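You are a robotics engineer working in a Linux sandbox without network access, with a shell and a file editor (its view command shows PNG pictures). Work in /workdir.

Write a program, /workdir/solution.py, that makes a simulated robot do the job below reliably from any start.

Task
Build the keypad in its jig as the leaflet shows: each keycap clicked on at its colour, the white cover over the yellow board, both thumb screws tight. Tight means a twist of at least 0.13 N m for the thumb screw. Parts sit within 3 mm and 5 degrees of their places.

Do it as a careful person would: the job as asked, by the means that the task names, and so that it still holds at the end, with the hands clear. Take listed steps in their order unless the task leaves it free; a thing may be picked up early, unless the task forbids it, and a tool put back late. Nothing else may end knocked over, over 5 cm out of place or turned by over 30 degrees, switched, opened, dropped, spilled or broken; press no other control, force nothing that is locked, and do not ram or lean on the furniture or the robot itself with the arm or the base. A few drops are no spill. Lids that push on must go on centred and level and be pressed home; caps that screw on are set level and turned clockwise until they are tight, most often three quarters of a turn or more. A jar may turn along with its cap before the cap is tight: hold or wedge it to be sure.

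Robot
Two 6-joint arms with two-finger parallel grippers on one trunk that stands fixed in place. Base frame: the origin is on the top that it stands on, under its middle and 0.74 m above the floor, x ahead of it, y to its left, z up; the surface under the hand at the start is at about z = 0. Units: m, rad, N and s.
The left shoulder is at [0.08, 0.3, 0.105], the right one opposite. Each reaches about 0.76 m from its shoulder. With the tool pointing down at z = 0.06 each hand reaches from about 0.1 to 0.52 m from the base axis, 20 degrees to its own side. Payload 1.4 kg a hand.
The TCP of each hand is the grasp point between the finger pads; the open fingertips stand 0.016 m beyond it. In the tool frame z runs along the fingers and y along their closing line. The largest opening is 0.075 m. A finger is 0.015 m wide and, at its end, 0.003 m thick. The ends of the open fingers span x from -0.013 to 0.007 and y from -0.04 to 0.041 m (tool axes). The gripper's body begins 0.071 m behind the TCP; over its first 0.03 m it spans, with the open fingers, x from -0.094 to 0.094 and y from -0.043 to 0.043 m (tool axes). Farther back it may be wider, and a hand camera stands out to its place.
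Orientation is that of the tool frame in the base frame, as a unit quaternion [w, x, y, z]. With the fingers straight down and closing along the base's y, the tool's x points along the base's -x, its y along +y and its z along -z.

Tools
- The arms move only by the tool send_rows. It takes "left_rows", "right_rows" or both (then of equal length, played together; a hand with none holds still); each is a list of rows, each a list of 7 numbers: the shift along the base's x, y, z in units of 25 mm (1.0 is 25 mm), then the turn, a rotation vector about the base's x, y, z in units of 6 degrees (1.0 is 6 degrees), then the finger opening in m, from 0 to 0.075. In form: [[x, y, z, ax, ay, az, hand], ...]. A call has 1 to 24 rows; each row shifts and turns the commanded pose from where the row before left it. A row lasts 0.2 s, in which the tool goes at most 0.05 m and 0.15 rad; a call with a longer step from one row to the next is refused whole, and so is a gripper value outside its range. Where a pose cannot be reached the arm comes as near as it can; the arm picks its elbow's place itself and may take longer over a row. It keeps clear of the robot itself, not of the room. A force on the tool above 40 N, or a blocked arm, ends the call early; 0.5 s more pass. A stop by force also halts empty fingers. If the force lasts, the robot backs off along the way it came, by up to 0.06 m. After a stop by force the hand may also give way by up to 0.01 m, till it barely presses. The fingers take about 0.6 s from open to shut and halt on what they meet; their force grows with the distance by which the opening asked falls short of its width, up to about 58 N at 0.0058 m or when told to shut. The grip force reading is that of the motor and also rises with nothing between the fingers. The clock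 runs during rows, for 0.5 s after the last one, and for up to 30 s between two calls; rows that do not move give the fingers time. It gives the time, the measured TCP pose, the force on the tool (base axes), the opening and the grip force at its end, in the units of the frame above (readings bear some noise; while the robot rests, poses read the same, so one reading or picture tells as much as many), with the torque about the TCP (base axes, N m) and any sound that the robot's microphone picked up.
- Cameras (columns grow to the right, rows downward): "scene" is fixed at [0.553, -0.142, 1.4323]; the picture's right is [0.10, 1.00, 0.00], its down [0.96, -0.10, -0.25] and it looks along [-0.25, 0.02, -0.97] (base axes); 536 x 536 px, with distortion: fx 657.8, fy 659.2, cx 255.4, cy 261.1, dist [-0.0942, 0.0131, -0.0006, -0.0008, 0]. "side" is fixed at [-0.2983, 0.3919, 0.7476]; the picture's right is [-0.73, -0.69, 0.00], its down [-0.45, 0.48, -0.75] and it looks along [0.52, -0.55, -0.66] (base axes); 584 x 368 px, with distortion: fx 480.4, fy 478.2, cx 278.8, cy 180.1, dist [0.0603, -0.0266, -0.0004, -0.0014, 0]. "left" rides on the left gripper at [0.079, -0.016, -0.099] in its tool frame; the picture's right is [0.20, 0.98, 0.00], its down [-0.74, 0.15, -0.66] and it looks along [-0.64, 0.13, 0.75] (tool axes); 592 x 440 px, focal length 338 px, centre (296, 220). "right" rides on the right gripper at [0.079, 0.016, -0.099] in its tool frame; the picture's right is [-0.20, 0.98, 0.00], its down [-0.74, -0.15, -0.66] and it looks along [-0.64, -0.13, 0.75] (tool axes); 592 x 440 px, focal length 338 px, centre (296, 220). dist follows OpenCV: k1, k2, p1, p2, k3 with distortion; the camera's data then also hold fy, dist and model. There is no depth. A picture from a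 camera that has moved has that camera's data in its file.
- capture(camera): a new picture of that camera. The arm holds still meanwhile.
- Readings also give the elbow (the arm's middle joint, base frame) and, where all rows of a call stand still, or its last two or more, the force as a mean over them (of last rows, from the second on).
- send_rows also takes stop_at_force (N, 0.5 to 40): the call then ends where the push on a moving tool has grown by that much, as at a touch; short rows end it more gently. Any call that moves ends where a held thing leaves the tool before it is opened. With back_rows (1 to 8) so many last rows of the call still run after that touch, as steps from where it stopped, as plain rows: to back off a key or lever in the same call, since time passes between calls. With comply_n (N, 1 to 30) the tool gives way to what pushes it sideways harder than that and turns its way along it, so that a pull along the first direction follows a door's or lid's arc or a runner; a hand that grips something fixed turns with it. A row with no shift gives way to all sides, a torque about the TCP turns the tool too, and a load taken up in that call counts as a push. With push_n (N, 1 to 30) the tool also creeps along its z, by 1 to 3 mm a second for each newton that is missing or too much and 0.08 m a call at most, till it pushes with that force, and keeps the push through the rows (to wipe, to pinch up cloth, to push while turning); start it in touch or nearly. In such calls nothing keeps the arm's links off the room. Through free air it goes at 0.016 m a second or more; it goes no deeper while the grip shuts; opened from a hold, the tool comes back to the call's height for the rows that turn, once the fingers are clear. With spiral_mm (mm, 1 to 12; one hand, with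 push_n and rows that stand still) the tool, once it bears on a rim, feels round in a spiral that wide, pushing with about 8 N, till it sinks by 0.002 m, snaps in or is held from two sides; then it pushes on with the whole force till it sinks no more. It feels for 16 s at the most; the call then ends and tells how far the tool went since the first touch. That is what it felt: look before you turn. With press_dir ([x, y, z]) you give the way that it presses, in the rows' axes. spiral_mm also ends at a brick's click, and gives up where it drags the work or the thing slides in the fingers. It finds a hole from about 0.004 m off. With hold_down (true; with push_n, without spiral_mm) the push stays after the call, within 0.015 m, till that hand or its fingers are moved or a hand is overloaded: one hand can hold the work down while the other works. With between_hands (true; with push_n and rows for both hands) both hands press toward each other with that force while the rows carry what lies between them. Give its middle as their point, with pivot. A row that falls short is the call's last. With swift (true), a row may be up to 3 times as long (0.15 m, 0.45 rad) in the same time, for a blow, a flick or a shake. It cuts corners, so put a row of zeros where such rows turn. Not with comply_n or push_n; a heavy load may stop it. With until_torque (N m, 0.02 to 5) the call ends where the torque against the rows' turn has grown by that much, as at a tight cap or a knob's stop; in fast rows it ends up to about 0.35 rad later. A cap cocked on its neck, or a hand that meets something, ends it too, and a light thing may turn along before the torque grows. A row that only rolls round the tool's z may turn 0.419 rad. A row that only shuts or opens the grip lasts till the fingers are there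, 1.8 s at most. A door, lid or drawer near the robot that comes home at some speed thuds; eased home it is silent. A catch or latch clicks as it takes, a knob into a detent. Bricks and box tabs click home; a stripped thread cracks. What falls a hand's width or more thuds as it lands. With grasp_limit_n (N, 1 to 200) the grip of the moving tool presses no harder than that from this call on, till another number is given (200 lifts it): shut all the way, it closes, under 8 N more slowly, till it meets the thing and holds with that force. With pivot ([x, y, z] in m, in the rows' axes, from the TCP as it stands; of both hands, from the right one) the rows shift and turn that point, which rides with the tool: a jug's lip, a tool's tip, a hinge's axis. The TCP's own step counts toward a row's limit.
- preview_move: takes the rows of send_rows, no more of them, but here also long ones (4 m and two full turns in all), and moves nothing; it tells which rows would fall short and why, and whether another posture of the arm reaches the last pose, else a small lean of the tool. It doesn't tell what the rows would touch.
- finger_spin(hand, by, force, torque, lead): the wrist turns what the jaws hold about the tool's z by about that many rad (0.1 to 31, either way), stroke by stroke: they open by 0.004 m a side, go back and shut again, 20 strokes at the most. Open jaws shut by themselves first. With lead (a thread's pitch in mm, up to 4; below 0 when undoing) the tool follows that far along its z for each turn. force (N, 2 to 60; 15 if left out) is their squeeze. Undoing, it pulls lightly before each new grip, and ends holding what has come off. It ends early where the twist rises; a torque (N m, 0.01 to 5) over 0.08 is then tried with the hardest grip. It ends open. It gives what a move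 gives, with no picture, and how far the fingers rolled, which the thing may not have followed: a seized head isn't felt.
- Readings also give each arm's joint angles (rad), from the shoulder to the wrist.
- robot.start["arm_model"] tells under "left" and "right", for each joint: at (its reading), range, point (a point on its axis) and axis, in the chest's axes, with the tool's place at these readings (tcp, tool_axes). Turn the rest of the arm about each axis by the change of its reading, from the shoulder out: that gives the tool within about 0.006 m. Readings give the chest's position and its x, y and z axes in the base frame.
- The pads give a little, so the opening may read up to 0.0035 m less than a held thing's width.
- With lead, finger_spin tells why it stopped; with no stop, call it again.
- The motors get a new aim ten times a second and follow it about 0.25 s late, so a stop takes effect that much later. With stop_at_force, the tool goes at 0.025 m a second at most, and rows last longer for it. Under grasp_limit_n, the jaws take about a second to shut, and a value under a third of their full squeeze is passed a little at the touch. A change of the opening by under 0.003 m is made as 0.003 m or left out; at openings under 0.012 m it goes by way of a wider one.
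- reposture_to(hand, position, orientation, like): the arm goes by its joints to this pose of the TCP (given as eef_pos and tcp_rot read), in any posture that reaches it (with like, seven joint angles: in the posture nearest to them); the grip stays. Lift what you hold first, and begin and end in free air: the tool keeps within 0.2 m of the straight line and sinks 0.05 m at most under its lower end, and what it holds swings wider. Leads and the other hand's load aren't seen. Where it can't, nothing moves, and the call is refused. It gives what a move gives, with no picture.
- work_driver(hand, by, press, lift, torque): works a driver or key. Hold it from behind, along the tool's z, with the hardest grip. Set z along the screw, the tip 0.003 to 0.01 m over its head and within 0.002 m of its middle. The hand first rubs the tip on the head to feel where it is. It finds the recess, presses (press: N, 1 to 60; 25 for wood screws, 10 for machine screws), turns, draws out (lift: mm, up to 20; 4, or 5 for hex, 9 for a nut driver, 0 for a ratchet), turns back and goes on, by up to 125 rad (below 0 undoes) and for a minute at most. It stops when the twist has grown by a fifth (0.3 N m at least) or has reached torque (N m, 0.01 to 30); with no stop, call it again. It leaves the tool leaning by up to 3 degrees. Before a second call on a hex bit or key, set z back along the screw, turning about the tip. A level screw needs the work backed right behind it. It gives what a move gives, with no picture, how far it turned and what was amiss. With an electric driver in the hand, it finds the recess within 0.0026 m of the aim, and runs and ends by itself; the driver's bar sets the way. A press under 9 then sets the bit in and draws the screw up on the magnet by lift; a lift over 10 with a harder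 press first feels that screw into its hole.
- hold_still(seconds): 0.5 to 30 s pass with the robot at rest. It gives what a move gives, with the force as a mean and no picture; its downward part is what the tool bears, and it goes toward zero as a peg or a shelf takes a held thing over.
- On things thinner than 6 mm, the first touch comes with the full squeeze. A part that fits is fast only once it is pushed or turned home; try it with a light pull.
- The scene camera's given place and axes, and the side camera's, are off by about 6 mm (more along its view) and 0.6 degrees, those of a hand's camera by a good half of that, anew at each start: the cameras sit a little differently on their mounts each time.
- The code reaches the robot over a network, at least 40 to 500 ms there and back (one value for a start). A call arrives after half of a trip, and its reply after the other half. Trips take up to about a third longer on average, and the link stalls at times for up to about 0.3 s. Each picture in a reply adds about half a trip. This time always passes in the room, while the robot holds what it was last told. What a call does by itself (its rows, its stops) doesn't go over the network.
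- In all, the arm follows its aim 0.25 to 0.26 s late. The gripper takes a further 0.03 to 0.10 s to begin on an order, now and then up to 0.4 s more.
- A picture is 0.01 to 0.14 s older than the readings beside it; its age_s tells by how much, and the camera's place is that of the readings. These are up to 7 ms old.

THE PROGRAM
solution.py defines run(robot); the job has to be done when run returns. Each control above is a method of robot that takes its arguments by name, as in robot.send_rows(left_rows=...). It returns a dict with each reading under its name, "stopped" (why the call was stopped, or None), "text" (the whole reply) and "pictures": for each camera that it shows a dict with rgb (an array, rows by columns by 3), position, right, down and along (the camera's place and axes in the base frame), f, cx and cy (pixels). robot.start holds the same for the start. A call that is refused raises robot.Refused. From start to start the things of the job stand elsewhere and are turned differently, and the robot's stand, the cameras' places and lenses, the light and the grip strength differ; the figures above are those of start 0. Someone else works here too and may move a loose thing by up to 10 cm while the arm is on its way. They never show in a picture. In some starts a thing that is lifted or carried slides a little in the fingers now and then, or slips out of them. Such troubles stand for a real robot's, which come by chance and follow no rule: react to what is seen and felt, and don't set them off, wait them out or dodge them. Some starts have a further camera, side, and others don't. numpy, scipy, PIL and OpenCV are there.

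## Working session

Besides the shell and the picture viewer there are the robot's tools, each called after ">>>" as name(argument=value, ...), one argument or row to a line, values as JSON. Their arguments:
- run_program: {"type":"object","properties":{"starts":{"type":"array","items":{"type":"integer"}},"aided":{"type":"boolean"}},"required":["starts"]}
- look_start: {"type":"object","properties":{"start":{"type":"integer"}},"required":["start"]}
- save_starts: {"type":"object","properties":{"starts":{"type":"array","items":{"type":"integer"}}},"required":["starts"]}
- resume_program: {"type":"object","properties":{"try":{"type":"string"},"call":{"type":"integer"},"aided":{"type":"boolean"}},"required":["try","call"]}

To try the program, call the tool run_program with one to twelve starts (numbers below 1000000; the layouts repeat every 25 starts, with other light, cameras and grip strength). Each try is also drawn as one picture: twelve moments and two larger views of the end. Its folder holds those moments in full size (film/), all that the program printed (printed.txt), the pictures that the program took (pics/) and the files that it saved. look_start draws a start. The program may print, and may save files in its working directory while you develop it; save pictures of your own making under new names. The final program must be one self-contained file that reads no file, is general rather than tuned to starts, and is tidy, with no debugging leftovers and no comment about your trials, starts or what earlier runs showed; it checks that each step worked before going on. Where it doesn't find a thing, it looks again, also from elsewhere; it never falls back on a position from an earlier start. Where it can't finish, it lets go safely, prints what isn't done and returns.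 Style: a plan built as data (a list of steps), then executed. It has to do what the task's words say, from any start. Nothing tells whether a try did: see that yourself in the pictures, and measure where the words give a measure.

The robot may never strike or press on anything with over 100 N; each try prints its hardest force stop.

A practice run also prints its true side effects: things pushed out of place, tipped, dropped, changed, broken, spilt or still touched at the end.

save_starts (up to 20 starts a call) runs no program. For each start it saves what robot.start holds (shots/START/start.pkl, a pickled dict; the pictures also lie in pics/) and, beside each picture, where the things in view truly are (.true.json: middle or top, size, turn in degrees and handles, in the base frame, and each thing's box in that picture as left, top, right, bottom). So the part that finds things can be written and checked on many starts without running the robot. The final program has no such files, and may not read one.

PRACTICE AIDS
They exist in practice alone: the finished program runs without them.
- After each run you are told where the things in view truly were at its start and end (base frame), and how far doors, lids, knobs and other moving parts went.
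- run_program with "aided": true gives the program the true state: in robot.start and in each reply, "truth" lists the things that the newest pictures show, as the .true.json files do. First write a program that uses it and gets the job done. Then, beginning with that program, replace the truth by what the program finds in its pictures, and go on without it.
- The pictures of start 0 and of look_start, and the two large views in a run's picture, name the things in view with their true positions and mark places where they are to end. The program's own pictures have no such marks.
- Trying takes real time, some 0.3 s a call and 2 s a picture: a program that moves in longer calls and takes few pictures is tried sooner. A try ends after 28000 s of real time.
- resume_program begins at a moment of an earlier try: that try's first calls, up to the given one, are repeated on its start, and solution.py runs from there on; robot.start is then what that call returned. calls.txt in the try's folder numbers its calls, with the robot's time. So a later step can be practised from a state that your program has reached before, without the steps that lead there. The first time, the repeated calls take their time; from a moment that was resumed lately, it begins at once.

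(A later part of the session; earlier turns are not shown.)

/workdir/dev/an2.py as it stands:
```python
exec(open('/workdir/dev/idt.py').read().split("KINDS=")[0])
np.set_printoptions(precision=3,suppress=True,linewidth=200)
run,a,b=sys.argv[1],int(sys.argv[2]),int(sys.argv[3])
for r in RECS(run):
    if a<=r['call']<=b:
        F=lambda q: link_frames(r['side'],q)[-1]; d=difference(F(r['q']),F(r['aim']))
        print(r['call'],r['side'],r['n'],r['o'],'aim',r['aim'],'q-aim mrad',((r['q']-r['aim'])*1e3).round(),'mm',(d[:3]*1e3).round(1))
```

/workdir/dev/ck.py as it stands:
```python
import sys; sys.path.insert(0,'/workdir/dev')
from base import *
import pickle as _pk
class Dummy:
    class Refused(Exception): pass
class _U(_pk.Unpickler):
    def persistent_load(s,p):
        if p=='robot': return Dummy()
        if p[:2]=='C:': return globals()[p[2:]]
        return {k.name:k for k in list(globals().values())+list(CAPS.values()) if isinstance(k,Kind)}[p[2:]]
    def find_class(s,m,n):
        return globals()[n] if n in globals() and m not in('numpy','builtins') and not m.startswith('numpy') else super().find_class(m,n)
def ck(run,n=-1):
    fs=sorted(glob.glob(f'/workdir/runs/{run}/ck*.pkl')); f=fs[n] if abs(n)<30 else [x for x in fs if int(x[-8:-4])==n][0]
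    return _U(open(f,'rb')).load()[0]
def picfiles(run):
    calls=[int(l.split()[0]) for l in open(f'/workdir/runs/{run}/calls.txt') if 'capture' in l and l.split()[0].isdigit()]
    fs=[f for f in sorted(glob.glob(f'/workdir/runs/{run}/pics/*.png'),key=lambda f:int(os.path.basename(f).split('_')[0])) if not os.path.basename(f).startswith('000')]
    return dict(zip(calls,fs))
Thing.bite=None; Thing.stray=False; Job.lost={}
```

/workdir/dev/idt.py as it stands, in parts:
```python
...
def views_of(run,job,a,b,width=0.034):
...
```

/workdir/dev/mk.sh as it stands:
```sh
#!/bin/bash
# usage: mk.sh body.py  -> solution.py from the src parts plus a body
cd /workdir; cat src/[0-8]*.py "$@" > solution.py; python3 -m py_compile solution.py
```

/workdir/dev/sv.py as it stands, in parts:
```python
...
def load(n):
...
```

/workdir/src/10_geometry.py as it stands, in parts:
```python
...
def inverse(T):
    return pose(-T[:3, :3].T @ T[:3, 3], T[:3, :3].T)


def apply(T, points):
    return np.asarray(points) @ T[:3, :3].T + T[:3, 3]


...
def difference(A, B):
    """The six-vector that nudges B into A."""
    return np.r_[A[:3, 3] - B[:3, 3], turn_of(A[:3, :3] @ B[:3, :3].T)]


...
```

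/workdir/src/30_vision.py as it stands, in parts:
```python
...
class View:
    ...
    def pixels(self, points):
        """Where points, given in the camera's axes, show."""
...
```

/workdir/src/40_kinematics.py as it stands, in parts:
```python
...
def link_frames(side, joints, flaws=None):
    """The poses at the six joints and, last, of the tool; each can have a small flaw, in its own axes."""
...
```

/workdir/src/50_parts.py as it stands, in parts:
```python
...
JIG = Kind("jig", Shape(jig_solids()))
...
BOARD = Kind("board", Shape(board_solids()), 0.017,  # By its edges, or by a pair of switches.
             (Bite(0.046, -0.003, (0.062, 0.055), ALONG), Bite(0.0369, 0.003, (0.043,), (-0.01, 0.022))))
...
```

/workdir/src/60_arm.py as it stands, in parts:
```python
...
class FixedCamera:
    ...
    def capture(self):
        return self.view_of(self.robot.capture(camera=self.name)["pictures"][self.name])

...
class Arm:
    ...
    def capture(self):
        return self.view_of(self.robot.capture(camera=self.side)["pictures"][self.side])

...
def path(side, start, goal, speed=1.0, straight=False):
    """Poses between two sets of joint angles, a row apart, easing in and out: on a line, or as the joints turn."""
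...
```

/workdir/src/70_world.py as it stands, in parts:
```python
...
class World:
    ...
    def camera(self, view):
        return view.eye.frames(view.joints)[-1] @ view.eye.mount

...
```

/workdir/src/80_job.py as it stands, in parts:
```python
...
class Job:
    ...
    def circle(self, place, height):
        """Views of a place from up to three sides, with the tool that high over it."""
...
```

View /tmp/v.png

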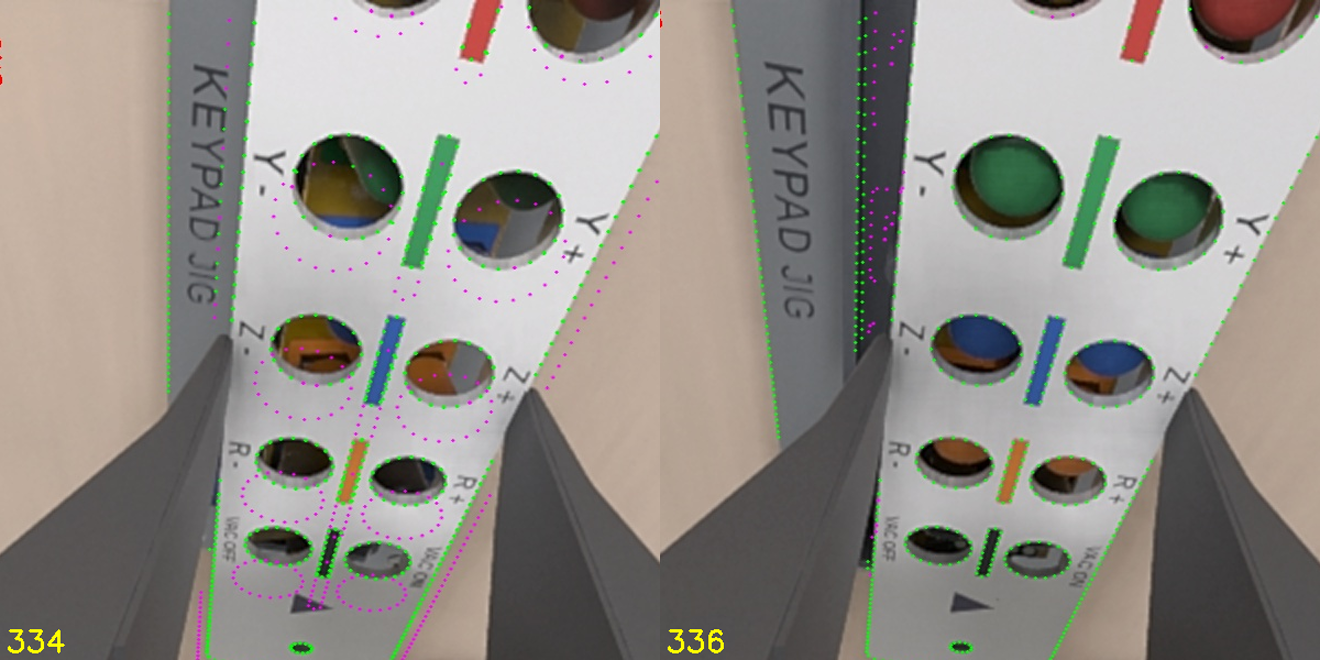

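```bash
cd /workdir/runs/040_start224; ls pics | grep "^3[5-8]" | tr '\n' ' '; for p in 357_left 378_left 380_left; do python3 -c "
import json,sys,os
f='pics/$p.true.json'
if os.path.exists(f):
    d=json.load(open(f)); d=d['things'] if isinstance(d,dict) else d
    print('$p',[(t['name'][-12:],t['centre'],t.get('yaw'),t.get('tilt')) for t in d if 'keypad' in t['name'] or 'green' in t['name']])
"; done; sed -n 315,322p calls.txt | cut -c1-150; cd /workdir/dev; python3 an2.py 040_start224 310 322
```

```text
351_left.json 351_left.png 353_left.json 353_left.png 355_left.json 355_left.png 357_left.json 357_left.png 367_left.json 367_left.png 372_left.json 372_left.png 378_left.json 378_left.png 380_left.json 380_left.png 382_left.json 382_left.png 384_left.json 384_left.png 387_left.json 387_left.png 389_left.json 389_left.png 315 530.1 s capture
316 534.9 s send_rows
317 535.9 s reposture_to
318 537.1 s send_rows
319 539.0 s send_rows
320 540.7 s preview_move
321 542.2 s send_rows
322 545.6 s send_rows
310 left 3 {} aim [-0.586  0.168  1.892  0.834 -0.192 -0.596] q-aim mrad [-3. -2. -2. 11.  7.  6.] mm [-2.7 -0.5  0.9]
312 left 2 {} aim [-0.586  0.17   1.885  0.842 -0.188 -0.581] q-aim mrad [-1. -3.  5.  1.  5. -6.] mm [-2.3 -0.3 -0.5]
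314 left 2 {} aim [-0.587  0.173  1.88   0.85  -0.19  -0.585] q-aim mrad [-2.  2. -1. -5.  6. -3.] mm [ 0.4 -2.3 -0.3]
317 left 19 {'stop_at_force': 18} aim [-0.588  0.174  1.917  0.794 -0.186 -0.589] q-aim mrad [-0.  0. -1.  1. -0. -0.] mm [-0.  -0.1  0.2]
318 left 0 {} aim [-0.588  0.174  1.917  0.794 -0.186 -0.589] q-aim mrad [-0. -0. -1.  1. -0. -0.] mm [-0.  -0.1  0.3]
319 left 4 {} aim [-0.584  0.143  1.841  0.897 -0.185 -0.581] q-aim mrad [ -0.   8.   5. -13.  -1.  -5.] mm [ 1.4 -1.  -3.3]
321 left 2 {} aim [-0.583  0.129  1.764  0.983 -0.185 -0.585] q-aim mrad [  2.   7.   6. -16.   1.  -1.] mm [ 2.2 -0.8 -3.4]
322 left 12 {} aim [ 0.389  0.772  0.834  1.502 -0.161 -1.09 ] q-aim mrad [ 2.  0. -7. -4. -9. 13.] mm [0.6 3.2 1.4]
```

```bash
cd /workdir/dev; cat > an3.py <<'E'
exec(open('/workdir/dev/idt.py').read().split("KINDS=")[0])
run=sys.argv[1]; job=ck(run,int(sys.argv[2])); w=job.world; ims=[]
for n in map(int,sys.argv[3:]):
    v=views_of(run,job,n-1,n,0.055)[0]; cam=w.camera(v); im=cv2.resize(cv2.imread(picfiles(run)[n]),None,fx=3,fy=3,interpolation=cv2.INTER_CUBIC)
    for t in w.things:
        if t.fitted and t.kind.round:
            P=apply(inverse(cam)@t.T,[(0.007*np.cos(a),0.007*np.sin(a),0.0156) for a in np.linspace(0,6.28,40)])
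        elif t.kind is BOARD: P=apply(inverse(cam)@t.T,[(x,y,0.0016) for x in np.linspace(-.095,.095,150) for y in (-.023,.023)])
        elif t.kind is JIG: P=apply(inverse(cam)@t.T,[(x,y,0.008) for x in np.linspace(-.15,.15,150) for y in (-.0498,.0498)])
        else: continue
        for p in v.pixels(P[P[:,2]>0.02]): cv2.circle(im,tuple(np.int32(p*3+1)),1,(255,0,255),-1)
    ims.append(im[:900,450:1300])
cv2.imwrite('/tmp/v.png',cv2.resize(np.hstack(ims),None,fx=.8,fy=.8,interpolation=cv2.INTER_AREA))
E
python3 an3.py 040_start224 319 334 336
```

```text
(no output)
```

View /tmp/v.png

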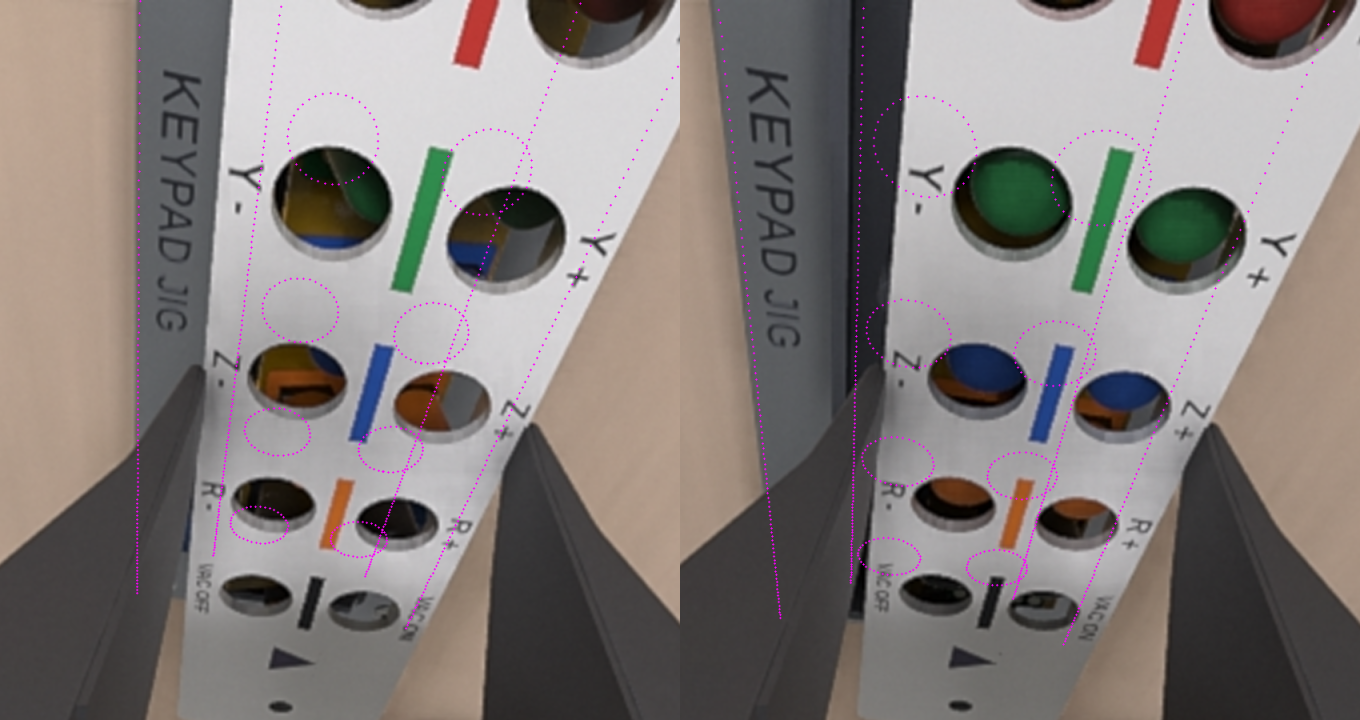

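```bash
cd /workdir; cat > dev/x1.py <<'E'
def run(robot):
    np.set_printoptions(precision=3,suppress=True,linewidth=200)
    rec=pickle.load(open('/workdir/runs/040_start224/rec.pkl','rb'))
    A=[r for r in rec if r['call']==333][0]['aim']; B=[r for r in rec if r['call']==335][0]['aim']
    TA,TB=(link_frames('left',q)[-1] for q in (A,B)); d=difference(TB,TA); print('step',d[:3]*1e3,np.degrees(d[3:]))
    def show(tag):
        for cam in ('left',):
            o=robot.capture(camera=cam); tr=o['truth']; tr=tr['things'] if isinstance(tr,dict) else tr
            print(tag,[(t['name'][-6:],t['centre'],t['yaw'],t['tilt']) for t in tr if 'keypad' in t['name'] or 'green' in t['name']])
    show('start')
    for cam in ('side','scene'):
        with suppress(Exception): robot.capture(camera=cam)
    for n in range(6):
        o=robot.send_rows(left_rows=[[*(d[:3]/6/0.025),*(np.degrees(d[3:])/6/6),0.0]])
        print(n,o['left_eef_pos'],o['left_ft_force'],o['left_width']); show(n)
    with suppress(Exception): robot.capture(camera='side')
import pickle
E
dev/mk.sh dev/x1.py; python3 -c "import solution"
```

```text
(no output)
```

>>> resume_program(
  try="040_start224",
  call=333,
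  aided=true,
)

```text
start 224: the program ran to its end; ended at 576 s after 16 calls; force stops 0; side effects: pad cover is still touched; picture: runs/041_start224/film.png
truly, at the start (base frame, m): grey keypad case middle [0.214, 0.161, 0.016], turned -100.0 degrees; yellow keypad board middle [0.149, 0.461, 0.019], turned -71.0 degrees; white keypad cover middle [0.48, 0.465, 0.011], turned 84.0 degrees; red keycap middle [0.26, -0.136, 0.008], turned -101.0 degrees; red keycap middle [0.356, -0.052, 0.008], turned -81.0 degrees; green keycap middle [0.288, -0.017, 0.008], turned -55.0 degrees; green keycap middle [0.259, -0.094, 0.008], turned -103.0 degrees; blue keycap middle [0.425, -0.3, 0.008], turned 173.0 degrees; blue keycap middle [0.062, -0.05, 0.008], turned 79.0 degrees; orange keycap middle [0.3, -0.078, 0.008], turned -54.0 degrees; orange keycap middle [0.249, -0.288, 0.008], turned 126.0 degrees; black keycap middle [0.161, -0.054, 0.008], turned 21.0 degrees; black keycap middle [0.345, -0.136, 0.008], turned 7.0 degrees; thumb screw middle [0.426, -0.101, 0.017], turned -110.0 degrees; thumb screw middle [0.411, -0.142, 0.017], turned -110.0 degrees; screw block middle [0.419, -0.121, 0.007], turned -110.0 degrees
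truly, at the end (base frame, m): grey keypad case middle [0.334, 0.164, 0.024], turned -90.0 degrees; yellow keypad board middle [0.35, 0.165, 0.032], turned -91.0 degrees; white keypad cover middle [0.348, 0.167, 0.044], turned -91.0 degrees; red keycap middle [0.363, 0.239, 0.04], turned -132.0 degrees; green keycap middle [0.338, 0.207, 0.04], turned -56.0 degrees; green keycap middle [0.363, 0.207, 0.04], turned 61.0 degrees; blue keycap middle [0.363, 0.175, 0.04], turned -55.0 degrees; blue keycap middle [0.338, 0.175, 0.04], turned 47.0 degrees; orange keycap middle [0.337, 0.143, 0.04], turned -144.0 degrees; orange keycap middle [0.362, 0.143, 0.04], turned -100.0 degrees; black keycap middle [0.337, 0.111, 0.04], turned 36.0 degrees; black keycap middle [0.362, 0.111, 0.04], turned 66.0 degrees; thumb screw middle [0.426, -0.101, 0.017], turned -110.0 degrees; thumb screw middle [0.411, -0.142, 0.017], turned -110.0 degrees; leaflet middle [0.604, 0.105, 0.133], turned -91.0 degrees; screw block middle [0.419, -0.121, 0.007], turned -110.0 degrees
step [ -0.712  -0.771 -16.418] [ 0.376  1.012 -0.327]
start [('d case', [0.334, 0.164, 0.024], -90.0, 0), (' board', [0.34, 0.169, 0.036], -90.0, 16), (' cover', [0.336, 0.171, 0.057], -90.0, 1), ('keycap', [0.331, 0.211, 0.047], -56.0, 16), ('keycap', [0.355, 0.211, 0.04], 63.0, 16)]
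0 [0.3382, 0.1794, 0.0793] [0.3, 1.0, 1.7] 0.0552
0 [('d case', [0.334, 0.164, 0.024], -90.0, 0), (' board', [0.343, 0.168, 0.038], -90.0, 28), (' cover', [0.34, 0.17, 0.054], -90.0, 2), ('keycap', [0.335, 0.21, 0.051], -59.0, 28), ('keycap', [0.358, 0.21, 0.039], 65.0, 28)]
1 [0.3411, 0.178, 0.0766] [-0.3, -0.5, 2.6] 0.0552
1 [('d case', [0.334, 0.164, 0.024], -90.0, 0), (' board', [0.345, 0.168, 0.037], -90.0, 31), (' cover', [0.343, 0.169, 0.052], -90.0, 2), ('keycap', [0.339, 0.21, 0.051], -60.0, 31), ('keycap', [0.36, 0.21, 0.038], 65.0, 32)]
2 [0.3428, 0.178, 0.0753] [0.6, 0.3, 4.2] 0.0552
2 [('d case', [0.334, 0.164, 0.024], -90.0, 0), (' board', [0.347, 0.167, 0.036], -90.0, 31), (' cover', [0.344, 0.168, 0.051], -90.0, 3), ('keycap', [0.341, 0.209, 0.049], -60.0, 31), ('keycap', [0.362, 0.209, 0.037], 65.0, 31)]
3 [0.3442, 0.1779, 0.0738] [2.1, 0.2, 5.5] 0.0552
3 [('d case', [0.334, 0.164, 0.024], -90.0, 0), (' board', [0.35, 0.166, 0.035], -91.0, 31), (' cover', [0.347, 0.167, 0.049], -91.0, 3), ('keycap', [0.343, 0.208, 0.048], -60.0, 31), ('keycap', [0.365, 0.208, 0.035], 64.0, 31)]
4 [0.3464, 0.1765, 0.0717] [0.7, 1.5, 5.7] 0.0552
4 [('d case', [0.334, 0.164, 0.024], -90.0, 0), (' board', [0.352, 0.165, 0.033], -90.0, 30), (' cover', [0.35, 0.166, 0.048], -91.0, 3), ('keycap', [0.346, 0.207, 0.046], -60.0, 30), ('keycap', [0.367, 0.207, 0.033], 65.0, 30)]
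5 [0.3457, 0.1762, 0.0681] [2.0, 0.2, 6.2] 0.0552
5 [('d case', [0.334, 0.164, 0.024], -90.0, 0), (' board', [0.35, 0.165, 0.032], -91.0, 2), (' cover', [0.348, 0.167, 0.044], -91.0, 3), ('keycap', [0.339, 0.207, 0.04], -56.0, 2), ('keycap', [0.364, 0.207, 0.039], 61.0, 2)]
```

```bash
cd /workdir; wc -l src/*.py; cat dev/mk.sh
```

```text
    12 src/00_head.py
    87 src/10_geometry.py
    91 src/20_shapes.py
   182 src/30_vision.py
    60 src/40_kinematics.py
   165 src/50_parts.py
   228 src/60_arm.py
   143 src/70_world.py
   334 src/72_search.py
   272 src/74_planner.py
   546 src/80_job.py
    10 src/90_run.py
  2130 total
#!/bin/bash
# usage: mk.sh body.py  -> solution.py from the src parts plus a body
cd /workdir; cat src/[0-8]*.py "$@" > solution.py; python3 -m py_compile solution.py
```

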